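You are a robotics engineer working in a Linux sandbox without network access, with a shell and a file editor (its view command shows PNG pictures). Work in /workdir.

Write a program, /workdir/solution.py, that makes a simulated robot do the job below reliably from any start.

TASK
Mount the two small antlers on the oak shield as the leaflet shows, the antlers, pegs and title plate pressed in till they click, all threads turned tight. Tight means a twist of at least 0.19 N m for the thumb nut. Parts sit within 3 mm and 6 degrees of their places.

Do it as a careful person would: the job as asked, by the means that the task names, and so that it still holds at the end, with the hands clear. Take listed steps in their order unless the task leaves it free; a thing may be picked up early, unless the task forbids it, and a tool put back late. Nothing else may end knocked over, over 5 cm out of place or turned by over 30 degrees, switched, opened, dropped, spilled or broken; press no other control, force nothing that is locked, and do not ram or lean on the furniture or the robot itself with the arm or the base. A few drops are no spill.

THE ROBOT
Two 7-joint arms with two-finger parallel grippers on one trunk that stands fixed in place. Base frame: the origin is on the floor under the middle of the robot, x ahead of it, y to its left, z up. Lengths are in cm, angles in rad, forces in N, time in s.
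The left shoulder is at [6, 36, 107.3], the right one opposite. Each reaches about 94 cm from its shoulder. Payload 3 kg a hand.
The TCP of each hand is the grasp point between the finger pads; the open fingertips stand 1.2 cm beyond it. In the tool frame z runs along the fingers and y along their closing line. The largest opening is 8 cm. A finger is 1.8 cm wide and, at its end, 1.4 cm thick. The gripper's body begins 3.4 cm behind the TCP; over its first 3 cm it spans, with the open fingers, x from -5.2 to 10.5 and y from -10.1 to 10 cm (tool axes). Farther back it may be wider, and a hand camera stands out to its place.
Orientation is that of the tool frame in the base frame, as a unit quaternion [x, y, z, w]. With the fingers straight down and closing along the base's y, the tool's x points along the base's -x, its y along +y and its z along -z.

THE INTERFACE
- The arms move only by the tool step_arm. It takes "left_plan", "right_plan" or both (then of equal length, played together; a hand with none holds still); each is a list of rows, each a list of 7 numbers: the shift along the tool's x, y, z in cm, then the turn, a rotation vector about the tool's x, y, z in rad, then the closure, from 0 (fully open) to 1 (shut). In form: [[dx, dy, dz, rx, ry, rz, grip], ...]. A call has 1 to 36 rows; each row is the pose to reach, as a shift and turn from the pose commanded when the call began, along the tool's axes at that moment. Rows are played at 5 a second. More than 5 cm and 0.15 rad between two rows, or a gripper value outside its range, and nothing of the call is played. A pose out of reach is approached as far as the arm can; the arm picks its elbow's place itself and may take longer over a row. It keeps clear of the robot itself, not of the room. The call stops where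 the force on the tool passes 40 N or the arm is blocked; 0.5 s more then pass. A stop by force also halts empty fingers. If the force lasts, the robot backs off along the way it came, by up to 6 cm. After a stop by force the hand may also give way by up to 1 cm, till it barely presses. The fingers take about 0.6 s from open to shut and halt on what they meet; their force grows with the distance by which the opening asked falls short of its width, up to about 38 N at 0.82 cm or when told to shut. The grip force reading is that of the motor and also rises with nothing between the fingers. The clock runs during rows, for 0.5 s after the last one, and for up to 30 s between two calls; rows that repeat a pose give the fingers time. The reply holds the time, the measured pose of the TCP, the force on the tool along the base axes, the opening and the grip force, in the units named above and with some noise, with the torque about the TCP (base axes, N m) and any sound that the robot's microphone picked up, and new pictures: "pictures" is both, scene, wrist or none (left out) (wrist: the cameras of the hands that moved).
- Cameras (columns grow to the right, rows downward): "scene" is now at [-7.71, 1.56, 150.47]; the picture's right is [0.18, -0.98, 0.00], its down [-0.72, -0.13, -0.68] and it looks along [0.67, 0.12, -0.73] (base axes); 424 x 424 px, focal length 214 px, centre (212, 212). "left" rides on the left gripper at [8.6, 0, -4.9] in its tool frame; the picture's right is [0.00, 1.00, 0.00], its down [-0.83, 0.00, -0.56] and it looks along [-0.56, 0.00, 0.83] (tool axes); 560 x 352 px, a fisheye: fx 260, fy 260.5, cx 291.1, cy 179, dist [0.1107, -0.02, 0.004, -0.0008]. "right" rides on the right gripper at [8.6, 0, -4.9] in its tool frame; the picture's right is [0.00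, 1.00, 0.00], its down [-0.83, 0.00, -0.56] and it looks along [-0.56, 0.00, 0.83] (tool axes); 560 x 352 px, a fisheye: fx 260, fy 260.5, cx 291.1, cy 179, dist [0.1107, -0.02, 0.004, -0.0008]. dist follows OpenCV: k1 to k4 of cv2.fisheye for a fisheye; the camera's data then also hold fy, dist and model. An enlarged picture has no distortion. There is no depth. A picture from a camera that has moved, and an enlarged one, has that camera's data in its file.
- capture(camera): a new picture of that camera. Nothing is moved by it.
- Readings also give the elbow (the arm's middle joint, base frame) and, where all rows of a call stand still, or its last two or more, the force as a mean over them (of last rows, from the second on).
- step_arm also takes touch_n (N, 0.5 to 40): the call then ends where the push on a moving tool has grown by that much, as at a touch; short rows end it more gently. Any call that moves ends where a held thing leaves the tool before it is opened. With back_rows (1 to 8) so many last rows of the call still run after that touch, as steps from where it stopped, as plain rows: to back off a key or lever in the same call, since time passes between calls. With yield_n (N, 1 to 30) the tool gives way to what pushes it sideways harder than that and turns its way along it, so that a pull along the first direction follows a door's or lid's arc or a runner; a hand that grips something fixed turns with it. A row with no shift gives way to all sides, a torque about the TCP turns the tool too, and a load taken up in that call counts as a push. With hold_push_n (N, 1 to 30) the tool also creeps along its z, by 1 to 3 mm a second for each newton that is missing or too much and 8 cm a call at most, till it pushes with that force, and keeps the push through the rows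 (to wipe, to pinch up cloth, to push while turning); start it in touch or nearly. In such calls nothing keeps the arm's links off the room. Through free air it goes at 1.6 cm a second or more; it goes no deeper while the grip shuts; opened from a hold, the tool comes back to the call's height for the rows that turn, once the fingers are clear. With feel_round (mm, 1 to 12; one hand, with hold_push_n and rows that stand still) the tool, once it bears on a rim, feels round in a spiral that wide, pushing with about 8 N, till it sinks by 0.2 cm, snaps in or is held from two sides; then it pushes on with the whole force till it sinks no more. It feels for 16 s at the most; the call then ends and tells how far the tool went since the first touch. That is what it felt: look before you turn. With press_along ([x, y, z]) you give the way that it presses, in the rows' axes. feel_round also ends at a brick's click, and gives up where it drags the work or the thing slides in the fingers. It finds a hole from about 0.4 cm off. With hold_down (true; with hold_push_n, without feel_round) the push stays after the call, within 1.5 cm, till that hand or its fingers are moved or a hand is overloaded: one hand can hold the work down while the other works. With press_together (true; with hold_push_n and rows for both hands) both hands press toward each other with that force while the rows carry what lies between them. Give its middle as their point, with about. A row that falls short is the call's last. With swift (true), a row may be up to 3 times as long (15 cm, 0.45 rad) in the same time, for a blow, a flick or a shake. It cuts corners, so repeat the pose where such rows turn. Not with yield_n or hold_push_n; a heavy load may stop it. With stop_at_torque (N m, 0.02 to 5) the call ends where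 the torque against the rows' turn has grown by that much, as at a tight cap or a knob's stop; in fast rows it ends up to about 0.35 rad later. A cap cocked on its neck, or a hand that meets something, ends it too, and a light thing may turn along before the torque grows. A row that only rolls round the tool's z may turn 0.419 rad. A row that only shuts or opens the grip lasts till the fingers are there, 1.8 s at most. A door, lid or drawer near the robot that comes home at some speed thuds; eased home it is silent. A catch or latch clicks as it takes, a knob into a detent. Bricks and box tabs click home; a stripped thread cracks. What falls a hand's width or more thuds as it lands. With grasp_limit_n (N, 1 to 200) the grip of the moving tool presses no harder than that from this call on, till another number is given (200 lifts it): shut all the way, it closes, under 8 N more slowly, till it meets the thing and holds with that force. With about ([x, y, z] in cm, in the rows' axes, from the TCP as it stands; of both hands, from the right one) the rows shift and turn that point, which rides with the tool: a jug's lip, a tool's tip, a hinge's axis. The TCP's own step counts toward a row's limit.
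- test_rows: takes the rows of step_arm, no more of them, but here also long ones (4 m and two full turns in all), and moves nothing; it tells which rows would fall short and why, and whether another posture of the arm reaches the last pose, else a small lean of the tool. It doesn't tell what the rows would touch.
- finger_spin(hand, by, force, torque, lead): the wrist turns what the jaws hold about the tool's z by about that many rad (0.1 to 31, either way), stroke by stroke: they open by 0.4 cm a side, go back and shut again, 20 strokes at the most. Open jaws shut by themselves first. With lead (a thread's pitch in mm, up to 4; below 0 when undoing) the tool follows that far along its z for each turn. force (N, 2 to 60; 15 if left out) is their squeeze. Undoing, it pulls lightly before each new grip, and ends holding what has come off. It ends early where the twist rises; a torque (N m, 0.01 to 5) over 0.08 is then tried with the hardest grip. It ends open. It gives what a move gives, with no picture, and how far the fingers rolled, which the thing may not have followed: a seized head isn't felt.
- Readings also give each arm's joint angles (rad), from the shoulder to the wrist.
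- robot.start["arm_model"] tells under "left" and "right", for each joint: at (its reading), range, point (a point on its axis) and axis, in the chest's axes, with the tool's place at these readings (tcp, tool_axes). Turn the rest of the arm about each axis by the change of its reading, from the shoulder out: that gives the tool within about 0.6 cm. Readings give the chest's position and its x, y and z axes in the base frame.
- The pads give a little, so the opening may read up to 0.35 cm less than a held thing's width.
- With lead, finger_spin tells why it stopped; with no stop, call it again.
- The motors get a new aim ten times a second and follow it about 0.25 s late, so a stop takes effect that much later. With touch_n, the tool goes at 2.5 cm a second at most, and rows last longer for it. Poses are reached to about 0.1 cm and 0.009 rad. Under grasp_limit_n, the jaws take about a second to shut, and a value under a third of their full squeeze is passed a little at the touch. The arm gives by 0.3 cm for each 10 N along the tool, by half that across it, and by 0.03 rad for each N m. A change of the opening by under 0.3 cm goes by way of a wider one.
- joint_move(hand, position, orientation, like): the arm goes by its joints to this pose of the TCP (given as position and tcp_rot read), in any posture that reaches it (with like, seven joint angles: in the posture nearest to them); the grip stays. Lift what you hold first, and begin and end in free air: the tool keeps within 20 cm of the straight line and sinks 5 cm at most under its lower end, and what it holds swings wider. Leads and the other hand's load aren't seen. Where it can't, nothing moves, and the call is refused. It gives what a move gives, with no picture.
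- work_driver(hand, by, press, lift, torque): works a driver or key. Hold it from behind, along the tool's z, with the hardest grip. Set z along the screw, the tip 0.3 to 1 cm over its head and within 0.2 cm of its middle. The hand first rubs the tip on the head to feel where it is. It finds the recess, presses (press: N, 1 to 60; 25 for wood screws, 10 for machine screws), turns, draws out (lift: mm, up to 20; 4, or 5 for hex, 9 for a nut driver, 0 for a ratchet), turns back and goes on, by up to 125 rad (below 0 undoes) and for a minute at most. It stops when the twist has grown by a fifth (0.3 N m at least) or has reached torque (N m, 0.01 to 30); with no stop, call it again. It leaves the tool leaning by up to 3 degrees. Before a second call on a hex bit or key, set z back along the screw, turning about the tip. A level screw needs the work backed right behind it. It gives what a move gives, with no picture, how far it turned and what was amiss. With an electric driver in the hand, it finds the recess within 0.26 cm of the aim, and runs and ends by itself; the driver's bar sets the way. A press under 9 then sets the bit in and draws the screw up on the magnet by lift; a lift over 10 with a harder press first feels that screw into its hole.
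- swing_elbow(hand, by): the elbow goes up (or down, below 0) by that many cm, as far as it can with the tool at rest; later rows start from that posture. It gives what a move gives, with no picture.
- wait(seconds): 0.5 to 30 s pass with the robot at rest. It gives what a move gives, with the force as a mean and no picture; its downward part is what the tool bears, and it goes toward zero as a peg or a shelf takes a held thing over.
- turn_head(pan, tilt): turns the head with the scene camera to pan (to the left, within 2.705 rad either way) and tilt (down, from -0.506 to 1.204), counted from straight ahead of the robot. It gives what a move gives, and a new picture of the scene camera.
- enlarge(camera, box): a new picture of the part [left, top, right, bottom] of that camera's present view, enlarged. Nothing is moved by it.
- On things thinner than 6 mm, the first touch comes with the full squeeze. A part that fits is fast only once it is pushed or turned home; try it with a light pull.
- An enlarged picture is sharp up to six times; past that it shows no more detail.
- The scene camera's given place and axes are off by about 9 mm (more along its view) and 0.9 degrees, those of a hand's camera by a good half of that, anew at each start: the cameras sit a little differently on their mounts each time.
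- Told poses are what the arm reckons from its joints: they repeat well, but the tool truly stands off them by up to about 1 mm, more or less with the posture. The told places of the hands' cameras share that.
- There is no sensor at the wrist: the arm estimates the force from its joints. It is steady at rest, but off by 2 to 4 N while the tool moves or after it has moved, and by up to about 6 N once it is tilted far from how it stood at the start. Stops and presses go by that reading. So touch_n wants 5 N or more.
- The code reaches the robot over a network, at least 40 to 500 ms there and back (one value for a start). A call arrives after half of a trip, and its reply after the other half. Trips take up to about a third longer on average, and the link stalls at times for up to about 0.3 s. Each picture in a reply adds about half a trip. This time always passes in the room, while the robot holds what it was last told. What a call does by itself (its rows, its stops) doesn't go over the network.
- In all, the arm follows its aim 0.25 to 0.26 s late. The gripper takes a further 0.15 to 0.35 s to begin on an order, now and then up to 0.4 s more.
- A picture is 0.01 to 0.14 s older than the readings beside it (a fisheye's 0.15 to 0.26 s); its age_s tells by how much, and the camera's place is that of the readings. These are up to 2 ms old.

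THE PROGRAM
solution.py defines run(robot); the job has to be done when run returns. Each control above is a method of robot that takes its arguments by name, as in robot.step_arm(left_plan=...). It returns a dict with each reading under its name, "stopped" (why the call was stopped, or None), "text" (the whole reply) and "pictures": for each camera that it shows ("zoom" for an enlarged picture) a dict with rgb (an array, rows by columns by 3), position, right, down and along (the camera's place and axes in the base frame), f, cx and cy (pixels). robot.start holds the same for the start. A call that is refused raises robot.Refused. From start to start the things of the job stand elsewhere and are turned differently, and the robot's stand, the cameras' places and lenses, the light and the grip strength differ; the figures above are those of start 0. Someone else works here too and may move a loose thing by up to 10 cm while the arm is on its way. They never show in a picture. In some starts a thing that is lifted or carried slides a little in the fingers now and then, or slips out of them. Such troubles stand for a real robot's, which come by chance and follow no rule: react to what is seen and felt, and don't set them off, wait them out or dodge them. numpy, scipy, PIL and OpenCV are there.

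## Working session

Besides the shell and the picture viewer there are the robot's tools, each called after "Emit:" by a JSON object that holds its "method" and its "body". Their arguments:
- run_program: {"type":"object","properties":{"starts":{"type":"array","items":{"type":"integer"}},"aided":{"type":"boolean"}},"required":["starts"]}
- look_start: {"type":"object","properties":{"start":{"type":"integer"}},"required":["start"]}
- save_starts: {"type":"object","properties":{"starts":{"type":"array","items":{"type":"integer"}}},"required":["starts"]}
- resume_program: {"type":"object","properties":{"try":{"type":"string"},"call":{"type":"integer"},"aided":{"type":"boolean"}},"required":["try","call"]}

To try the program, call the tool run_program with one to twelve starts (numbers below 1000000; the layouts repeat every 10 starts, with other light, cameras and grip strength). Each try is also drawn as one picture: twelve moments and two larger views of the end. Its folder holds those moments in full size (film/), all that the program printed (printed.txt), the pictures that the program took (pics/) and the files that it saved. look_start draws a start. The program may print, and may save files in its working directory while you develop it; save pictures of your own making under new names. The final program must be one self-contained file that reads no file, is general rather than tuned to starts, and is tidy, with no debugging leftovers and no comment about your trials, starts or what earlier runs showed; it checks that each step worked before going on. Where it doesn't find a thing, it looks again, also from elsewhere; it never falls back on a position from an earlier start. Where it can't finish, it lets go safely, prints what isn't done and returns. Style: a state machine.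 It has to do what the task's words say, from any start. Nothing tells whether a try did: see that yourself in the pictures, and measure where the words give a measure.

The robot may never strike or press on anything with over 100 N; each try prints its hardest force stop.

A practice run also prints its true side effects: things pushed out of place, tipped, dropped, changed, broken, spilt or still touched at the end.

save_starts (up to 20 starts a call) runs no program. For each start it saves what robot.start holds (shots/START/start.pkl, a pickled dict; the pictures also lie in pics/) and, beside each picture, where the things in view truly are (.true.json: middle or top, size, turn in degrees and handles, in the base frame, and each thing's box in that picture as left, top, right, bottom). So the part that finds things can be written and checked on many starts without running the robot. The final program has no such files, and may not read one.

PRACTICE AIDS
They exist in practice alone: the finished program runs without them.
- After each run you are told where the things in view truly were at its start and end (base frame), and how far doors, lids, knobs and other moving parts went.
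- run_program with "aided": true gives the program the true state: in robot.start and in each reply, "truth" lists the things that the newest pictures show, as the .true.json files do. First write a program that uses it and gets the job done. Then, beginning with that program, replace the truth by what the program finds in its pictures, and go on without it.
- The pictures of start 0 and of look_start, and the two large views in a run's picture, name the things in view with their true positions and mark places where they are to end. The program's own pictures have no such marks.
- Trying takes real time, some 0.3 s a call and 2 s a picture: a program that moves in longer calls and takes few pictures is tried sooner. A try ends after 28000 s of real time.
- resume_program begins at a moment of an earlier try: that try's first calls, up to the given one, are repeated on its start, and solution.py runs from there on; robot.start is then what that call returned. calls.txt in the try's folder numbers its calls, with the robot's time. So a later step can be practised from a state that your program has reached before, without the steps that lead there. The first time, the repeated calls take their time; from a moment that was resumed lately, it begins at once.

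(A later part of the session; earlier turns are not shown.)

```bash
cd /workdir/dev; cat s1_base.py s2_shapes.py s2b_kit.py
```

```text
import re
from functools import cached_property, lru_cache
from itertools import chain, islice, product

import numpy as np
import cv2
from numpy.linalg import norm
from scipy.interpolate import CubicSpline
from scipy.ndimage import distance_transform_edt, maximum_filter
from scipy.optimize import least_squares
from scipy.spatial import ConvexHull
from scipy.spatial.transform import Rotation

# ---------------------------------------------------------------- geometry

UP = np.array([0.0, 0.0, 1.0])
DOWN = np.diag([-1.0, 1.0, -1.0])


def unit(v):
    v = np.asarray(v, float)
    return v / np.maximum(norm(v, axis=-1, keepdims=True), 1e-12)


def rot(x=0.0, y=0.0, z=0.0):
    return cv2.Rodrigues(np.array([x, y, z], float))[0]


def rotvec(R):
    return Rotation.from_matrix(R).as_rotvec()


def frame(p=(0, 0, 0), R=np.eye(3)):
    T = np.eye(4)
    T[:3, :3], T[:3, 3] = R, p
    return T


def flat(x, y, z, yaw=0.0):
    return frame((x, y, z), rot(z=yaw))


def twist(v):
    return frame(v[:3], rot(*v[3:]))


def inv(T):
    return frame(-T[:3, :3].T @ T[:3, 3], T[:3, :3].T)


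def apply(T, P):
    return np.asarray(P, float) @ T[:3, :3].T + T[:3, 3]


def shifted(T, d):
    return frame(T[:3, 3] + np.asarray(d, float), T[:3, :3])


def backed(hand, by):
    return hand @ flat(0, 0, -by)


def yaw_of(T):
    return float(np.arctan2(T[1, 0], T[0, 0]))


def tilt_of(T):
    return float(np.arccos(np.clip(T[2, 2], -1, 1)))


def lying(T, z):
    """The pose T made level at the height z."""
    return flat(T[0, 3], T[1, 3], z, yaw_of(T))


def wrap(a):
    return (a + np.pi) % (2 * np.pi) - np.pi


def swing(a, b):
    """The smallest rotation that takes direction a to direction b."""
    axis = np.cross(a, b)
    return rot(*(unit(axis) * np.arctan2(norm(axis), np.dot(a, b))))


def gap(A, B):
    """Distance and angle between two poses."""
    return norm(A[:3, 3] - B[:3, 3]), norm(rotvec(A[:3, :3].T @ B[:3, :3]))


# ---------------------------------------------------------------- shapes

def circle(r, x=0.0, y=0.0, n=32):
    a = np.arange(n) * 2 * np.pi / n
    return np.c_[x + r * np.cos(a), y + r * np.sin(a)]


def oblong(a, b, r=0.0, x=0.0, y=0.0):
    """Outline of a rectangle with half sides a and b and corners of radius r."""
    points = []
    for k, (sx, sy) in enumerate([(1, 1), (-1, 1), (-1, -1), (1, -1)]):
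        for t in (np.linspace(0, 1, 7) if r else [0.5]):
            angle = (k + t) * np.pi / 2
            points.append((x + sx * (a - r) + r * np.cos(angle), y + sy * (b - r) + r * np.sin(angle)))
    return np.array(points)


def along(outline, step, least=20):
    """Evenly spread points on a closed outline, and the directions there."""
    a = np.asarray(outline, float)
    d = np.roll(a, -1, 0) - a
    length = norm(d, axis=1)
    ends = np.cumsum(length)
    n = max(least, int(ends[-1] / step))
    s = (np.arange(n) + 0.5) * ends[-1] / n
    k = np.searchsorted(ends, s)
    return a[k] + d[k] * (1 - (ends[k] - s) / length[k])[:, None], unit(d[k])


def grid(low, high, step):
    return np.stack(np.meshgrid(*[np.arange(a, b, step) for a, b in zip(low, high)], indexing='ij'), -1)


def spread(rows, n):
    """At most n of the rows, evenly taken."""
    return rows if len(rows) <= n else rows[(np.arange(n) * 0.618034 % 1 * len(rows)).astype(int)]


def level(points, z):
    points = np.reshape(points, (-1, 2))
    return np.c_[points, np.full(len(points), float(z))]


class Shape:
    """What a kind of thing looks like and what room it takes, in its own frame."""

    def __init__(self, colour=None, turns=1):
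        self.colour = colour
        self.turns = turns                  # how many turns about its z look alike; 0 if it is round
        self.edges = np.zeros((0, 13))      # point, tangent, both faces' normals, weight
        self.rings = np.zeros((0, 9))       # middle, axis, radius, slope, weight
        self.balls = np.zeros((0, 4))       # solid spheres, which hide its own edges behind them
        self.pieces = []                    # surface points of its convex pieces
        self.openings = []                  # outlines of the holes that one sees through
        self.ups = [UP]                     # its directions that can point up when it lies, the usual one first
        self.exact = False                  # whether its pieces are true enough to hide its own edges

    @cached_property
    def body(self):
        return np.vstack(self.pieces)

    @cached_property
    def middle(self):
        return (self.body.min(0) + self.body.max(0)) / 2

    @cached_property
    def radius(self):
        return float(norm(self.body - self.middle, axis=1).max())

    @cached_property
    def hulls(self):
        """The corners and the bounding planes of each piece."""
        hulls = [ConvexHull(piece) for piece in self.pieces]
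        return [(h.points[h.vertices], np.unique(h.equations.round(3), axis=0)) for h in hulls]

    def rim(self, outline, z, face=1, weight=1.0, step=0.3):
        """The upper (face 1) or lower (face -1) edge of an upright wall."""
        p, t = along(outline, step)
        n = len(p)
        rows = np.c_[level(p, z), level(t, 0), np.tile(UP * face, (n, 1)),
                     level(t[:, ::-1] * [1, -1], 0), np.full(n, weight)]
        self.edges = np.vstack([self.edges, rows])

    def hole(self, outline, z, weight=1.0, step=0.15, face=1):
        n = len(self.edges)
        self.rim(outline[::-1], z, face, weight, step)
        self.edges[n:, 9:12] = UP * face

    def line(self, a, b, first, second, weight=1.0, n=16):
        a, b = np.array(a, float), np.array(b, float)
        p = a + np.linspace(0.06, 0.94, n)[:, None] * (b - a)
        self.edges = np.vstack([self.edges, np.c_[p, np.tile(np.r_[unit(b - a), first, second, weight], (n, 1))]])

    def prism(self, outline, low, high, step=0.7):
        wall = np.vstack([along(outline, step, 8)[0], outline[::1 + len(outline) // 20]])
        cap = [p for p in grid(wall.min(0) + step, wall.max(0), 1.4 * step).reshape(-1, 2)
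               if cv2.pointPolygonTest(outline.astype(np.float32), tuple(map(float, p)), False) > 0]
        levels = np.linspace(low, high, 2 + int((high - low) / step))
        self.pieces.append(np.vstack([level(wall, z) for z in levels] + [level(cap, high)]))

    def lathe(self, profile, x=0.0, y=0.0, weight=1.0, step=0.15):
        """The side of an upright turned shape with a profile of (height, radius)."""
        for (z0, r0), (z1, r1) in zip(profile[:-1], profile[1:]):
            n = int(round((z1 - z0) / step))
            for t in (np.arange(n) + 0.5) / max(n, 1):
                row = [x, y, z0 + t * (z1 - z0), 0, 0, 1, r0 + t * (r1 - r0), (r1 - r0) / (z1 - z0), weight]
                self.rings = np.vstack([self.rings, row])

    def tube(self, knots, weight=1.0, each=6):
        """A smooth tapering tube through knots of (x, y, z, radius)."""
        spline = CubicSpline(np.arange(len(knots)), np.asarray(knots, float))
        s = np.linspace(0, len(knots) - 1, each * (len(knots) - 1) + 1)
        p, d = spline(s), spline(s, 1)
        speed = norm(d[:, :3], axis=1)
        self.rings = np.vstack([self.rings, np.c_[p[:, :3], unit(d[:, :3]), p[:, 3], d[:, 3] / speed,
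                                                  np.full(len(s), weight)]])
        self.balls = np.vstack([self.balls, p])
        for k in range(0, len(s) - 1, each):
            self.pieces.append(np.vstack([q[:3] + q[3] * level(circle(1, n=8), 0) @ swing(UP, unit(t[:3])).T
                                          for q, t in zip(p[k:k + each + 1:2], d[k::2])]))

    def contour(self, eye):
        """Points and tangents of the edges seen from eye, with weights that are 0 where hidden."""
        e, r = self.edges, self.rings
        view = unit(eye - e[:, :3])
        seen = np.maximum((view * e[:, 6:9]).sum(1), (view * e[:, 9:12]).sum(1)) > 0.06
        points, tangents, weights = [e[:, :3]], [e[:, 3:6]], [e[:, 12] * seen]
        w = eye - r[:, :3]
        height = (w * r[:, 3:6]).sum(1)
        across = w - height[:, None] * r[:, 3:6]
        cos = (r[:, 6] + r[:, 7] * height) / np.maximum(norm(across, axis=1), 1e-6)
        seen, cos = np.abs(cos) < 0.97, np.clip(cos, -1, 1)[:, None]
        u = unit(across)
        for side in (-1, 1):
            out = cos * u + side * np.sqrt(1 - cos ** 2) * np.cross(r[:, 3:6], u)
            p = r[:, :3] + r[:, 6:7] * out
            points.append(p)
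            tangents.append(unit(np.cross(out - r[:, 7:8] * r[:, 3:6], eye - p)))
            weights.append(r[:, 8] * seen)
        points, tangents, weights = np.vstack(points), np.vstack(tangents), np.concatenate(weights)
        if self.exact:
            weights = weights * ~self.hides(np.eye(4), points, eye, -0.06)
        if len(self.balls):
            to = self.balls[:, :3] - eye
            rays = points - eye
            far = norm(rays, axis=1, keepdims=True)
            depth = (rays / far) @ to.T
            miss = (to ** 2).sum(1) - depth ** 2 + np.maximum(depth - far, 0) ** 2
            weights = weights * ~(miss < (0.9 * self.balls[:, 3]) ** 2).any(1)
        return points, tangents, weights

    def pierce(self, points, rays, margin=0.0):
        """The shares of their lengths at which rays from the points enter and leave it; 1 and 0 if they miss."""
        first, last = np.ones(len(points)), np.zeros(len(points))
        t = np.clip(((self.middle - points) * rays).sum(1) / (rays ** 2).sum(1), 0, 1)
        near = np.flatnonzero(norm(points + t[:, None] * rays - self.middle, axis=1) < self.radius + margin)
        for _, planes in self.hulls if len(near) else ():
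            rate = rays[near] @ planes[:, :3].T + 1e-9
            cut = (margin - planes[:, 3] - points[near] @ planes[:, :3].T) / rate
            enter, leave = np.where(rate < 0, cut, 0).max(1), np.where(rate > 0, cut, 1).min(1)
            hit = enter < leave
            first[near[hit]] = np.minimum(first[near[hit]], enter[hit])
            last[near[hit]] = np.maximum(last[near[hit]], leave[hit])
        return first, last

    def hides(self, T, points, eye, margin):
        """Which of the points it hides from eye when it stands at T."""
        first, last = self.pierce(apply(inv(T), points), (eye - points) @ T[:3, :3], margin)
        return first < last

    def heights(self, T, xy, margin=0.0):
        """The heights of its underside and its top over places xy; high and low where it is not."""
        low, tall = -20.0, 200.0
        first, last = self.pierce(apply(inv(T), level(xy, low)), np.tile(tall * T[2, :3], (len(xy), 1)), margin)
        return low + tall * first, low + tall * last

    def alike(self, T):
        """The poses that look the same as T."""
        n = self.turns or 24
        return [T @ flat(0, 0, 0, 2 * np.pi * k / n) for k in range(n)]

    def apart(self, A, B, top=np.inf):
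        """How far its points, up to the height top, lie apart between two poses, as far as one can tell."""
        points = spread(self.body[self.body[:, 2] < top], 12)
        return min(norm(apply(A, points) - apply(T, points), axis=1).max() for T in self.alike(B))

    def resting(self, up):
        """Its pose on a support at height 0 when its own direction up points upward."""
        R = swing(unit(up), UP) if up[2] > -0.999 else DOWN
        return frame((0, 0, -(self.body @ R[2]).min()), R)

    def stencil(self, T):
        """Points on its top with the height of its underside there, and points just beside it."""
        body = apply(T, self.body)
        low, high = body.min(0)[:2] - 1.3, body.max(0)[:2] + 1.3
        xy = grid(low, high, 0.15)
        under, top = (h.reshape(xy.shape[:2]) for h in self.heights(T, xy.reshape(-1, 2)))
        mask = top > under
        for outline in self.openings if T[2, 2] ** 2 > 0.9 else ():
            outline = apply(T, outline)[:, :2]
            mask &= norm(xy - outline.mean(0), axis=2) > norm(outline[0] - outline.mean(0))
        away, nearest = distance_transform_edt(~mask, 0.15, return_indices=True)
        inner = np.dstack([xy, top, under])[distance_transform_edt(mask, 0.15) > 0.25]
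        outer = np.dstack([xy, maximum_filter(top, 5)[tuple(nearest)]])[(away > 0.45) & (away < 0.8)]
        return spread(inner, 70), spread(outer, 50)
# ---------------------------------------------------------------- the kit, in cm

TABLE = 74.0
FACE = 2.0
STUDS = [(-6.2, 6.3), (6.2, 6.3)]
STUD_TOP = 7.0
THREAD = 0.6        # how far a nut has to be screwed down
PEG_HOLES = [(-6.2, -3.7), (6.2, -3.7), (0.0, -7.2)]
PLATE_HOLES = [(-2.8, 0.0), (2.8, 0.0)]
BOSSES = [(-2.25, 0.0), (2.25, 0.0)]
SHIELD_HALF = [(0, -11.7), (4.1, -10.3), (7.5, -8.0), (9.9, -4.8), (11.15, -1.0), (11.45, 4.0),
               (11.45, 10.2), (9.5, 12.0), (4.0, 12.9), (0, 13.2)]
PEG_PROFILE = [(0.0, 0.48), (1.2, 0.48), (1.21, 0.9), (1.8, 0.9), (2.25, 0.63), (4.1, 0.66),
               (4.6, 1.2), (5.4, 1.2), (5.65, 0.95), (5.8, 0.4)]
BEAM = [(0.03, 0.03, 1.0, 1.22), (0.18, 0.26, 1.88, 1.11), (0.92, 1.05, 3.36, 1.04), (2.65, 2.59, 4.79, 0.97),
        (4.99, 4.78, 5.73, 0.92), (7.22, 8.51, 6.6, 0.72), (6.87, 12.02, 7.78, 0.4), (6.14, 13.52, 8.54, 0.17)]
TINE = [(4.29, 6.57, 6.31, 0.62), (3.57, 8.26, 6.68, 0.46), (2.67, 10.12, 6.93, 0.2)]
BROW = [(0.93, 2.76, 4.43, 0.52), (0.53, 3.96, 4.75, 0.37), (0.09, 5.1, 4.89, 0.19)]
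TENON = (0.48, 1.85)
LETTERING = np.array([[' .:+#'.index(shade) for shade in row] for row in (     # on the plate, in cells of 1 by 1.5 mm
    '  .......  ...    ..   ....                              ',
    ' .++:::+#+:#++++:++::::+#+:. .+++#::++..:.:+:...:++::.   ',
    ' .##:..+#::##+#+:+#+:..:#:.   +#+#+:#+....+#:   .###+.   ',
    ' .##:..+#::####+.::++:.:#:    +#:+#:##:...+#:   .####+.  ',
    ' .++...:+::++:++:::::..:+:.  .:+:++.:++::..::::.:++::+:  ',
    '                  ..                                     ')], np.float32)

GRAIN = np.array([      # how the walnut's streaks at the block's +x end differ from those at its -x end, every 2 mm
    0.54, -0.5, 0.4, 0.79, -0.55, -1.34, -0.56, 0.36, 0.11, 0.21, 0.03, -0.06, 0.48, 0.39, 0.71, 0.06, -1.15, 0.08])


def make_shield():
    s = Shape('oak')
    outline = np.array(SHIELD_HALF + [(-x, y) for x, y in SHIELD_HALF[-2:0:-1]])
    s.rim(outline, FACE, step=0.4)
    s.rim(outline, 0.0, -1, 0.3, 0.8)
    for x, y in PEG_HOLES:
        s.hole(circle(0.52, x, y), FACE)
    for x, y in PLATE_HOLES:
        s.hole(circle(0.26, x, y), FACE, 0.6)
    s.prism(outline, 0, FACE, 1.0)
    for x, y in STUDS:
        s.lathe([(FACE + 0.2, 0.3), (STUD_TOP - 0.1, 0.3)], x, y, 0.7, 0.2)
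        s.prism(circle(0.3, x, y, 8), FACE, STUD_TOP)
    return s


def make_sheet(colour, a, b, r, thick, windows=()):
    s = Shape(colour, 2)
    outline = oblong(a, b, r)
    s.rim(outline, thick)
    s.rim(outline, 0.0, -1, 0.4, 0.5)
    for x, _ in STUDS:
        s.hole(circle(0.355, x), thick, 2.0, 0.08)
    for x, _ in windows:
        s.hole(circle(1.13, x), thick, 1.0, 0.2)
    s.prism(outline, 0, thick)
    return s


def make_block():
    s = Shape('walnut', 2)
    outline = oblong(8.08, 2.48, 1.65)
    s.rim(outline, 2.36, 1, 0.6)
    s.rim(outline, 0.15, -1, 0.3, 0.5)
    for x, _ in STUDS:
        s.hole(circle(0.35, x), 2.4, 2.0, 0.08)
        s.hole(circle(0.35, x), 0.0, 2.0, 0.08, -1)
    for x, _ in BOSSES:
        s.hole(oblong(0.52, 0.52, 0, x), 3.55, 2.0, 0.12)
        s.prism(circle(1.05, x), 2.4, 3.55)
    s.prism(outline, 0, 2.4)
    s.ups += [(0, 1, 0), (0, -1, 0), -UP]
    s.exact = True
    return s


def make_ring(colour, outer, inner, thick):
    s = Shape(colour, 0)
    s.rim(circle(outer, n=64), thick, step=0.12)
    s.rim(circle(outer, n=64), 0.0, -1, 0.25, 0.15)
    s.hole(circle(inner, n=48), thick, step=0.1)
    s.hole(circle(inner, n=48), 0.0, step=0.1, face=-1)
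    s.prism(circle(outer), 0, thick)
    s.openings.append(level(circle(inner), thick))
    return s


def make_nut():
    s = Shape('brass', 0)
    s.rim(circle(1.17, n=64), 1.6, step=0.12)
    s.rim(circle(1.2, n=64), 0.62, -1, 0.6, 0.15)
    s.hole(circle(0.3), 1.6, 1.5, 0.07)
    s.lathe([(0.65, 1.21), (1.5, 1.21)], weight=0.6)
    s.lathe([(0.05, 0.68), (0.55, 0.68)], step=0.08)
    s.rim(circle(0.68), 0.0, -1, step=0.1)
    s.hole(circle(0.3), 0.0, 1.5, 0.07, -1)
    s.prism(circle(1.22), 0.6, 1.6)
    s.prism(circle(0.7), 0, 0.6)
    s.ups += [(0.77, 0, 0.64), (1, 0, 0), -UP]
    s.exact = True
    return s


def make_plate():
    s = Shape('gilt', 2)
    s.rim(oblong(3.59, 1.19), 1.7, step=0.12)
    s.rim(oblong(3.59, 1.19), 1.2, -1, 0.4, 0.2)
    s.prism(oblong(3.6, 1.2), 1.2, 1.7)
    for x, _ in PLATE_HOLES:
        s.lathe([(0.0, 0.22), (1.1, 0.22)], x)
        s.prism(circle(0.22, x, 0, 8), 0, 1.2)
    s.ups += [(0, 0.775, 0.632), (0, -0.775, 0.632), -UP]
    s.exact = True
    return s


def make_peg():
    s = Shape('walnut', 0)
    s.lathe(PEG_PROFILE, step=0.1)
    s.rim(circle(0.48), 0.0, -1, 0.3, 0.1)
    s.rim(circle(0.9), 1.2, -1, 1.5, 0.1)
    s.rim(circle(1.2), 4.6, -1, 0.6, 0.2)
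    s.rim(circle(1.17), 5.5, 1, 0.2, 0.2)
    s.balls = np.array([(0, 0, z, r) for z, r in ((1.7, 0.75), (2.3, 0.63), (2.9, 0.64), (3.5, 0.65), (4.1, 0.7))]
                       + [(x, y, 5.0, 0.55) for x, y in circle(0.62, n=12)]
                       + [(x, y, 1.5, 0.32) for x, y in circle(0.58, n=14)] + [(0, 0, 5.0, 0.85)])
    for r, low, high in ((0.48, 0, 1.2), (0.9, 1.2, 2.0), (0.66, 2.0, 4.4), (1.2, 4.4, 5.7)):
        s.prism(circle(r, n=12), low, high)
    s.ups += [(0.996, 0, 0.088)]
    return s


def make_antler(side, tines):
    """side is 1 for the antler that spreads toward its own +x, -1 for its mirror image."""
    s = Shape('bone')
    for knots in [BEAM] + tines:
        s.tube(np.array(knots) * [side, 1, 1, 1])
    h, length = TENON
    sides = [np.array(n, float) for n in ((1, 0, 0), (0, 1, 0), (-1, 0, 0), (0, -1, 0))]
    for a, b in zip(sides, sides[1:] + sides[:1]):
        corner = h * (a + b)
        s.line(corner - length * UP, corner, a, b, 2.0, 20)
        s.line(corner - length * UP, h * (a - b) - length * UP, a, -UP, 2.0, 10)
    burr = circle(1.47, n=48)
    out = level(unit(burr), 0)
    s.edges = np.vstack([s.edges, np.c_[level(burr, 0.25), np.cross(UP, out), unit(out - 2 * UP), unit(out + 0.7 * UP),
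                                        np.ones(len(burr))]])
    s.balls = np.vstack([s.balls, [(x, y, 0.35, 0.38) for x, y in circle(1.05, n=20)], [(0, 0, 0.6, 0.7)]])
    s.prism(oblong(h, h), -length, 0)
    s.prism(circle(1.5), 0, 0.6)
    s.ups = [(x * side, y, z) for x, y, z in ((0.305, -0.657, 0.69), (0.68, -0.6, 0.43), (0.38, 0.17, -0.91),
                                              (-0.05, 0.55, -0.83), (-0.74, 0.67, -0.03))]
    return s


def make_board():
    s = Shape('pine')
    outline = oblong(12.5, 5.5, 0.4)
    s.rim(outline, 1.6, step=0.4)
    s.rim(outline, 0.0, -1, 0.3, 0.8)
    for x, r in ((-9.5, 0.57), (-4.0, 0.57), (1.5, 0.57), (5.0, 0.33), (10.6, 0.33)):
        s.hole(circle(r, x, 3.0), 1.6)
    s.prism(outline, 0, 1.6)
    s.prism(oblong(12.0, 0.7, 0, 0, -2.8), 1.6, 2.3)
    return s


def make_tray():
    s = Shape('pine', 2)
    s.rim(oblong(10.0, 7.5), 0.4, step=0.4)
    s.prism(oblong(10.0, 7.5), 0, 0.4)
    for x in (-4.5, 4.5):
        s.rim(oblong(0.4, 7.5, 0, x), 1.6, 1, 0.5)
        s.prism(oblong(0.4, 7.5, 0, x), 0.4, 1.6)
    return s


SHAPES = {
    'shield': make_shield(), 'board': make_board(), 'tray': make_tray(),
    'pad': make_sheet('felt', 9.3, 3.0, 2.05, 0.5), 'cover': make_sheet('oak', 8.1, 2.5, 1.65, 0.4, BOSSES),
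    'block': make_block(), 'washer': make_ring('steel', 1.25, 0.335, 0.4),
    'collar': make_ring('brass', 1.74, 1.11, 0.6), 'nut': make_nut(), 'plate': make_plate(), 'peg': make_peg(),
    'forked antler': make_antler(-1, [TINE]), 'three-point antler': make_antler(1, [TINE, BROW]),
}
```

```bash
cd /workdir/dev; cat s3_vision.py s3b_scan.py
```

```text
# ---------------------------------------------------------------- pictures

MOUNT = frame((8.59, 0.0, -4.86), rot(y=-0.5974) @ rot(z=np.pi / 2))
TINTS = np.array([[1, 0, -1], [-0.5, 1, -0.5], [1 / 3, 1 / 3, 1 / 3]], np.float32)
COLOURS = {     # warmth, greenness and lightness against those of the table: their middle and their spread
    'table': ((0.0, 0.0, -0.1), (0.08, 0.04, 0.4)),
    'oak': ((1.17, 0.08, 0.0), (0.16, 0.05, 0.4)),
    'felt': ((0.18, 0.32, -0.4), (0.12, 0.07, 0.35)),
    'walnut': ((0.8, -0.03, -0.6), (0.25, 0.05, 0.35)),
    'steel': ((0.35, -0.01, 0.5), (0.12, 0.04, 0.35)),
    'brass': ((1.5, 0.35, -0.1), (0.35, 0.11, 0.55)),
    'gilt': ((1.17, 0.23, 0.15), (0.22, 0.06, 0.4)),
    'bone': ((0.52, 0.03, 0.2), (0.17, 0.04, 0.35)),
    'pine': ((0.73, 0.02, 0.15), (0.1, 0.035, 0.35)),
}
OPPONENT = np.array([[0.33, 0.33, 0.33], [0.7, 0.0, -0.7], [-0.6, 1.2, -0.6]], np.float32)


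def make_finger():
    """The finger on the tool's +y side, with its pad at y = 0."""
    s = Shape()
    for half, section in ((0.9, ((0.0, -0.6), (0.0, 1.2), (1.3, 1.2), (1.4, -0.6))),
                          (1.05, ((0.6, -0.6), (1.4, -0.6), (1.3, -2.0), (2.6, -2.0), (1.1, -3.5), (2.6, -3.5)))):
        s.pieces.append(np.array([(x, y, z) for x in np.linspace(-half, half, 3) for y, z in section]))
    return s


def make_seams():
    """Where the dark pads meet the pale fingers of the open hand."""
    s = Shape()
    for side in (1, -1):
        s.line((0.87, side * 4.937, -0.62), (0.87, side * 4.937, 0.45), UP, UP, n=8)
        s.line((0.65, side * 4.71, -0.82), (-0.65, side * 4.71, -0.82), UP, UP, n=8)
    return s.edges


FINGER, SEAMS = make_finger(), make_seams()


def fingers(tool, width):
    return [(FINGER, tool @ flat(0, 0, 0, turn) @ flat(0, width / 2, 0)) for turn in (0, np.pi)]


class Camera:
    """What is learnt about a hand's camera."""

    def __init__(self):
        self.fix = np.eye(4)        # how it sits on its mount
        self.rise = 0.0             # how much higher its hand stands than the arm tells
        self.table = None           # the table's colour as it sees it


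class View:
    """One picture of a hand's camera."""

    def __init__(self, picture, camera, width, load=()):
        self.camera, self.width, self.rgb = camera, width, picture['rgb']
        self.load = load            # (shape, pose in the tool's frame) of what the hand holds
        axes = np.array([picture['right'], picture['down'], picture['along']], float).T
        self.told = frame(picture['position'], Rotation.from_matrix(axes).as_matrix())
        self.f = np.array([picture['f'], picture.get('fy', picture['f'])])
        self.centre = np.array([picture['cx'], picture['cy']]) - 0.5
        self.dist = picture.get('dist')
        self.size = np.array(self.rgb.shape[1::-1])
        self.feat = cv2.GaussianBlur(self.rgb.astype(np.float32) @ OPPONENT.T, (0, 0), 0.8)
        grain = self.feat - cv2.GaussianBlur(self.feat, (0, 0), 2.0)
        self.noise = float(np.median(norm(grain, axis=2)))
        self.cache = {}

    @property
    def pose(self):
        return shifted(self.told, self.camera.rise * UP) @ self.camera.fix

    @property
    def tool(self):
        return shifted(self.told, self.camera.rise * UP) @ inv(MOUNT)

    def project(self, points, pose=None):
        return lens(apply(inv(self.pose if pose is None else pose), points), self.f, self.centre, self.dist)

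    def scale(self, point):
        """Pixels for each cm at this point."""
        return self.f[0] / norm(point - self.pose[:3, 3])

    def within(self, uv, margin=3):
        return (uv > margin).all(-1) & (uv < self.size - 1 - margin).all(-1)

    def pick(self, image, uv):
        q = np.clip(np.rint(uv), 0, self.size - 1).astype(int)
        return image[q[..., 1], q[..., 0]]

    def hand(self):
        return fingers(self.tool, self.width) + [(shape, self.tool @ T) for shape, T in self.load]

    def shows(self, points, covers=(), margin=0.1):
        """Which points lie in the picture, behind neither the hand nor the (shape, pose) pairs in covers."""
        shown = self.within(self.project(points), 5)
        for shape, T in self.hand() + list(covers):
            shown[shown] = ~shape.hides(T, points[shown], self.pose[:3, 3], margin)
        return shown

    def skyline(self, covers):
        """For each pixel, the height at which its ray meets the hand or the covers at the earliest."""
        sky = np.zeros(self.size[::-1], np.float32)
        pieces = [apply(T, corners) for shape, T in self.hand() + list(covers) for corners, _ in shape.hulls]
        for points in sorted(pieces, key=lambda points: points[:, 2].max()):
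            own = apply(inv(self.pose), points)
            own = own[own[:, 2] > 0.3]
            if len(own) > 2:
                uv = np.clip(lens(own, self.f, self.centre, self.dist), -3000, 3000)
                cv2.fillConvexPoly(sky, cv2.convexHull(np.rint(uv).astype(np.int32)), float(points[:, 2].max()))
        return cv2.dilate(sky, np.ones((3, 3)))

    @cached_property
    def tint(self):
        return np.log(cv2.GaussianBlur(self.rgb.astype(np.float32), (0, 0), 1.0) + 4) @ TINTS.T

    def likeness(self, colour):
        """How well each pixel has this colour, from 0 to 1."""
        middle, spread_ = np.array(COLOURS[colour], np.float32)
        off = (((self.tint - self.camera.table - middle) / spread_) ** 2).sum(2)
        return 1 / (1 + (off / 5) ** 3)

    def slopes(self, blur):
        """Products of the colour gradients, relative to the brightness, at this blur."""
        blur = round(2 ** (round(2 * np.log2(max(blur, 0.7))) / 2), 2)
        if blur not in self.cache:
            smooth = cv2.GaussianBlur(self.feat, (0, 0), blur)
            gain = np.hypot(blur, 1.2) * 2.5 / (smooth[..., :1] + 8)
            gy, gx = (g * gain for g in np.gradient(smooth, axis=(0, 1)))
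            self.cache[blur] = np.stack([(gx * gx).sum(2), (gx * gy).sum(2), (gy * gy).sum(2)], -1)
        return self.cache[blur]

    def find_edges(self, uv, normal, reach):
        """How far along each normal the nearest strong edge lies, and how much to trust it."""
        s = np.arange(-np.ceil(reach) - 1.5, np.ceil(reach) + 1.6, 0.5)
        tangent = normal[:, ::-1] * [1, -1]
        profile = 0
        for side in (-1.5, 0.0, 1.5):
            q = ((uv + side * tangent)[:, None] + s[None, :, None] * normal[:, None]).astype(np.float32)
            profile = profile + cv2.remap(self.feat, q[..., 0], q[..., 1], cv2.INTER_LINEAR,
                                          borderMode=cv2.BORDER_REPLICATE) / 3
        slope = norm(profile[:, 4:] - profile[:, :-4], axis=2)
        s = s[2:-2]
        peak = (slope[:, 1:-1] >= slope[:, :-2]) & (slope[:, 1:-1] > slope[:, 2:])
        k = 1 + np.argmax(slope[:, 1:-1] * peak * np.exp(-(s[1:-1] / reach) ** 2), 1)
        i = np.arange(len(uv))
        a, b, c = slope[i, k - 1], slope[i, k], slope[i, k + 1]
        offset = s[k] + 0.25 * np.clip((a - c) / np.minimum(a - 2 * b + c, -1e-6), -1, 1)
        floor = 2.0 * self.noise + 0.02 * profile[..., 0].mean(1)
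        return offset, np.clip(b / floor - 0.8, 0, 1) * peak[i, k - 1]


def lens(v, f, centre, dist):
    """Pixels of points given in a camera's own frame."""
    if dist is None:
        return v[..., :2] / np.maximum(v[..., 2:], 1e-3) * f + centre
    r = np.maximum(norm(v[..., :2], axis=-1, keepdims=True), 1e-9)
    a = np.minimum(np.arctan2(r, v[..., 2:]), 1.6)
    a2 = a * a
    return v[..., :2] / r * a * (1 + a2 * (dist[0] + a2 * (dist[1] + a2 * (dist[2] + a2 * dist[3])))) * f + centre


class Sight:
    """The edges that one view shows of a shape, which sits at offset on a thing that stands at T."""

    def __init__(self, view, shape, T, covers, offset=np.eye(4)):
        self.view, self.shape, self.offset = view, shape, offset
        own, _, weights = shape.contour(apply(inv(T @ offset), view.pose[:3, 3]))
        self.shown = view.shows(apply(T @ offset, own), covers)
        self.share = (weights * self.shown).sum() / max(weights.sum(), 1e-9)

    def place(self, T, pivot):
        """Works out the edges' pixels and normals, and how they move with a twist about pivot."""
        view, T = self.view, T @ self.offset
        own, tangents, weights = self.shape.contour(apply(inv(T), view.pose[:3, 3]))
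        points = apply(T, own)
        uv = view.project(points)
        self.keep = keep = (weights > 0) & self.shown & view.within(uv)
        points, self.own, self.uv, self.weight = points[keep], own[keep], uv[keep], weights[keep]
        moves = [tangents[keep] @ T[:3, :3].T] + [np.tile(a, (len(points), 1)) for a in pivot[:3, :3].T]
        moves += [np.cross(a, points - pivot[:3, 3]) for a in pivot[:3, :3].T]
        motion = np.moveaxis(view.project(points + 1e-3 * np.array(moves)) - self.uv, 0, -1) * 1e3
        self.normal, self.motion = unit(motion[..., 0])[:, ::-1] * [1, -1], motion[..., 1:]
        return len(points)


def moved(T, pivot, x):
    return pivot @ twist(x) @ inv(pivot) @ T


def search(sights, T, pivot, span, step):
    """The pose on a grid of twists about pivot whose edges lie best on those of the pictures."""
    arm = np.abs(apply(inv(pivot) @ T, sights[0].shape.body)).max(0)
    lever = np.r_[1, 1, 1, np.hypot(arm[1], arm[2]), np.hypot(arm[0], arm[2]), np.hypot(arm[0], arm[1])]
    while np.prod(2 * np.ceil(span * lever / step) + 1) > 6000:
        step *= 1.15
    grid = np.stack(np.meshgrid(*[np.linspace(-s, s, 2 * int(np.ceil(s * k / step)) + 1)
                                  for s, k in zip(span, lever)]), -1).reshape(-1, 6)
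    score, total = np.zeros(len(grid)), 1e-9
    for sight in sights:
        some = slice(None, None, 1 + sight.place(T, pivot) // 220)
        view, n, w = sight.view, sight.normal[some], sight.weight[some]
        uv = sight.uv[some] + np.moveaxis(sight.motion[some] @ grid.T, -1, 0)
        j = view.pick(view.slopes(0.45 * step * view.scale(T[:3, 3])), uv)
        strength = np.sqrt(np.maximum((j * np.c_[n[:, 0] ** 2, 2 * n[:, 0] * n[:, 1], n[:, 1] ** 2]).sum(2), 0))
        score += (strength / (strength + 0.2)) @ w
        total += w.sum()
    score = score / total - 0.01 * ((grid / np.maximum(span, 1e-9)) ** 2).sum(1)
    return moved(T, pivot, grid[np.argmax(score)]), step


class Fit:
    """A pose, the share of the visible edges that agree with it, and the share that is visible."""

    def __init__(self, pose, sights):
        self.pose, self.sights = pose, sights
        agree = sum((s.weight * s.trust)[np.abs(s.miss) < max(1.5, 0.035 * s.view.scale(pose[:3, 3]))].sum()
                    for s in sights)
        self.match = agree / max(sum(s.weight.sum() for s in sights), 1e-9)
        self.seen = max((s.share for s in sights), default=0.0)


def refine(sights, T, pivot, sigma, prior, reach):
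    """Least squares on the edges; sigma is how far each part of the twist from prior is trusted."""
    sigma = np.maximum(np.asarray(sigma, float), 1e-4)
    change = inv(pivot) @ T @ inv(prior) @ pivot
    x = np.r_[change[:3, 3], rotvec(change[:3, :3])]
    for shrink in (1.0, 1.0, 0.7, 0.5, 0.35, 0.25, 0.2, 0.2):
        sights = [s for s in sights if s.place(T, pivot)]
        rows = [np.zeros((0, 9))]
        for s in sights:
            pixels = max(2.5, shrink * reach * s.view.scale(T[:3, 3]))
            s.miss, s.trust = s.view.find_edges(s.uv, s.normal, pixels)
            rows.append(np.c_[np.einsum('na,nak->nk', s.normal, s.motion), s.miss, s.weight * s.trust,
                              np.full(len(s.uv), pixels)])
        rows = np.vstack(rows)
        A, b, weight, dx = rows[:, :6], rows[:, 6], rows[:, 7], np.zeros(6)
        for k in range(5):
            w = 0.1 * weight / (1 + ((b - A @ dx) / (rows[:, 8] * (0.6 if k < 2 else 0.3))) ** 2)
            dx = np.linalg.solve((A.T * w) @ A + np.diag(sigma ** -2), (A.T * w) @ b - x / sigma ** 2)
        x += dx
        T = moved(prior, pivot, x)
    return Fit(T, sights)


def fit(shape, T, views, span, sigma, pivot=None, covers=(), step=0.2, riders=()):
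    """Finds a shape's pose near T: on a grid of twists about pivot within span first, then finely.

    riders are (shape, offset) pairs that move with it, and whose edges count as its own.
    """
    members = [(shape, np.eye(4)), *riders]

    def sighted(pose):
        hiding = [(own, pose @ offset) for own, offset in members]
        sights = [Sight(view, own, pose, [*covers, *hiding[:k], *hiding[k + 1:]], offset)
                  for view in views for k, (own, offset) in enumerate(members)]
        return [sight for sight in sights if sight.share > 0.04]

    prior, span = T, np.array(span, float)
    pivot = frame(apply(T, shape.middle)) if pivot is None else pivot
    sights = sighted(T)
    while span.any() and sights:
        T, used = search(sights, T, pivot, span, step)
        span, sights = span * 0.35 * (used > 1.4 * step), sighted(T)
    return refine(sights, T, pivot, sigma, prior, step)


def calibrate(camera, sights, T, close_up):
    """Corrects the camera by sights of a flat thing at about T, and if close_up by the fingers; gives its pose."""
    seams = []
    for view in (s.view for s in sights if close_up and s.view.width > 7.9):
        uv, ahead = (view.project(apply(view.tool, SEAMS[:, :3] + step * SEAMS[:, 3:6])) for step in (0, 1e-3))
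        normal = unit(ahead - uv)[:, ::-1] * [1, -1]
        seams.append((view, uv, normal, *view.find_edges(uv, normal, 6.0)))

    def misses(x):
        rows = [x[:6] / [1, 1, 1, 0.02, 0.02, 0.02], x[6:7] / 0.1]
        for s in sights:
            pose = shifted(s.view.told, x[6] * UP) @ twist(x[:6])
            uv = s.view.project(apply(T @ flat(x[7], x[8], 0, x[9]), s.own), pose)
            rows.append(0.5 * (((uv - s.uv) * s.normal).sum(1) - s.miss) * np.sqrt(s.weight * s.trust))
        for view, uv, normal, miss, trust in seams:
            now = view.project(SEAMS[:, :3], MOUNT @ twist(x[:6]))
            rows.append(0.4 * (((now - uv) * normal).sum(1) - miss) * np.sqrt(trust))
        return np.concatenate(rows)

    x = least_squares(misses, np.zeros(10), loss='soft_l1', f_scale=0.5, x_scale='jac').x
    camera.fix, camera.rise = twist(x[:6]), x[6]
    return T @ flat(x[7], x[8], 0, x[9])


def read_lettering(view, T):
    """How much better the lettering reads if the plate stands at T than if it stands half a turn round."""
    cells = level(grid((-0.744, -3.14), (0.75, 3.15), 0.0125)[::-1, :, ::-1], 1.7)
    uv = view.project(apply(T, cells)).astype(np.float32).reshape(120, -1, 2)
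    face = -cv2.resize(cv2.remap(view.feat[..., 0], uv, None, cv2.INTER_LINEAR), (63, 10), interpolation=cv2.INTER_AREA)
    right, wrong = (cv2.matchTemplate(face, np.ascontiguousarray(text), cv2.TM_CCOEFF_NORMED).max()
                    for text in (LETTERING, LETTERING[::-1, ::-1]))
    return 3.0 * float(right - wrong) * min(1.0, view.scale(T[:3, 3]) / 12)


def read_grain(view, T):
    """How much better the streaks at its ends agree if the block stands at T than if it stands half a turn round."""
    cells = grid((-1.775, 4.2), (1.8, 7.3), 0.05)[..., ::-1]
    cells = level(cells[np.abs(cells[..., 0] - STUDS[1][0]) > 0.57], 2.4)
    scores, t = [], np.arange(len(GRAIN))
    for points in (apply(T, cells), apply(T, cells * [-1, -1, 1])):
        if not view.shows(spread(points, 40)).all():
            return 0.0
        rgb = cv2.remap(view.rgb, view.project(points).astype(np.float32)[:, None], None, cv2.INTER_LINEAR)
        profile = np.log(np.maximum((rgb @ [1, 0, -0.8]).reshape(len(t), -1).mean(1), 1))
        profile -= np.polyval(np.polyfit(t, profile, 2), t)
        scores.append(GRAIN @ profile / np.hypot(norm(profile), 0.03))
    return (scores[0] - scores[1]) * np.clip((view.scale(T[:3, 3]) - 6.5) / 3, 0, 1)


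READERS = {'plate': read_lettering, 'block': read_grain}    # the antlers catch in the block only one way round


# ---------------------------------------------------------------- finding things

AREA = np.array([[48.0, -36.0], [108.0, 80.0]])     # the corners of the place where things are looked for
CELL = 0.4
LAYERS = 26


def learn_table(camera, views):
    """The table's colour is that of the bluer part of what the views show at the table's height."""
    points = level(grid(*AREA, 1.0), TABLE)
    tints = np.vstack([view.pick(view.tint, view.project(points[view.shows(points)])) for view in views])
    blue = np.median(tints[tints[:, 0] < np.percentile(tints[:, 0], 40)], 0)
    camera.table = np.median(tints[norm(tints[:, :2] - blue[:2], axis=1) < 0.12], 0)


def relief(covers, xy, margin=0.0):
    """The height of the highest of the (shape, pose) pairs, or of the table, over places xy."""
    return np.max([np.full(len(xy), TABLE)] + [shape.heights(T, xy, margin)[1] for shape, T in covers], 0)


class Scan:
    """Views laid over a grid of cells above the table, in which things show by their colours."""

    def __init__(self, views, box):
        self.views, self.box = views, box
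        self.xy = grid(*box, CELL)
        self.pixels = {}

    def layer(self, k):
        """For each view, the pixel of each cell of a layer, or -1."""
        if k not in self.pixels:
            self.pixels[k] = []
            for view in self.views:
                uv = view.project(level(self.xy, TABLE + CELL * k))
                index = np.rint(uv[:, 1]) * view.size[0] + np.rint(uv[:, 0])
                self.pixels[k].append(np.where(view.within(uv, 6), index, -1).astype(np.int32))
        return self.pixels[k]

    def fuse(self, colour, covers):
        """Gives a function that tells how well cells have the colour at heights z: 0 to 1, or 0.4 if hidden."""
        images = [(view.likeness(colour).ravel(), view.skyline(covers).ravel()) for view in self.views]
        layers = np.full((LAYERS, self.xy[..., 0].size), np.nan, np.float32)

        def read(cells, z):
            index = np.clip(np.rint((z - TABLE) / CELL), 0, LAYERS - 1).astype(int)
            for k in np.flatnonzero(np.bincount(index.ravel(), minlength=LAYERS) * np.isnan(layers[:, 0])):
                total, count = 0.004, 0.01
                for (like, sky), at in zip(images, self.layer(k)):
                    shown = (at >= 0) & (sky[at] < TABLE + CELL * k + 0.01)
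                    total, count = total + like[at] * shown, count + shown
                layers[k] = total / count
            return layers[index, cells]
        return read

    def cells(self, xy):
        q = np.clip(np.rint((xy - self.box[0]) / CELL), 0, np.array(self.xy.shape[:2]) - 1).astype(int)
        return q[..., 0] * self.xy.shape[1] + q[..., 1]

    def table(self):
        """The corners of the bare part of the table, which ends at the back where the leaflet stands."""
        bare = self.fuse('table', ())(self.cells(self.xy), np.full(self.xy.shape[:2], TABLE)) > 0.6
        x, y = self.xy[:, 0, 0], self.xy[0, :, 1]
        rows, columns = x[bare.sum(1) * CELL > 20], y[bare.sum(0) * CELL > 10]
        backs = [x[np.flatnonzero(column)[-1]] for column in bare.T if column.sum() * CELL > 10]
        return np.array([[rows[0], columns[0]], [np.percentile(backs, 20), columns[-1]]])

    def guesses(self, shape, covers, ups, lifts, count):
        """The likeliest poses of a shape that lies on the table or on the covers, or by lifts higher."""
        read = self.fuse(shape.colour, covers)
        ground = relief(covers, self.xy.reshape(-1, 2))
        stride = 1 + int(shape.radius / 7)
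        places = self.xy[::stride, ::stride].reshape(-1, 2)
        found = []
        for up in ups:
            rest = shape.resting(up)
            inner, outer = shape.stencil(rest)
            anchor = inner[np.argmin(norm(inner[:, :2] - inner[:, :2].mean(0), axis=1))].copy()
            rest = shifted(rest, [-anchor[0], -anchor[1], 0])
            inner[:, :2] -= anchor[:2]
            outer[:, :2] -= anchor[:2]
            turns = shape.turns if abs(rest[2, 2]) > 0.999 else 1
            n = int(2 * np.pi * norm(inner[:, :2], axis=1).max() / (2 * stride * CELL) / turns) + 1 if turns else 1
            at = self.cells(places)
            likely = np.max([read(at, ground[at] + anchor[2] + h) for h in (0, 0.8, 1.6, 2.4)], 0)
            centres = spread(places[likely > 0.42], 5000)
            for yaw in np.arange(n) * 2 * np.pi / n / max(turns, 1) if len(centres) else ():
                R = rot(z=yaw)[:2, :2]
                on, off = (self.cells(centres[:, None] + points[:, :2] @ R.T) for points in (inner, outer))
                base = np.maximum(np.sort(ground[on] - inner[:, 3], axis=1)[:, -3:][:, :1], TABLE)
                for z in (base + lift for lift in lifts):
                    score = read(on, z + inner[:, 2]).mean(1) - read(off, z + outer[:, 2]).mean(1)
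                    found += [(score[i], centres[i], z[i, 0], yaw, rest) for i in np.argsort(-score)[:60]]
        best = []
        for score, centre, z, yaw, rest in sorted(found, key=lambda guess: -guess[0])[:300]:
            T = flat(*centre, z, yaw) @ rest
            if score > 0.15 and len(best) < count and all(shape.apart(T, other) > 1.8 for _, other in best):
                best.append((score, T))
        return best
```

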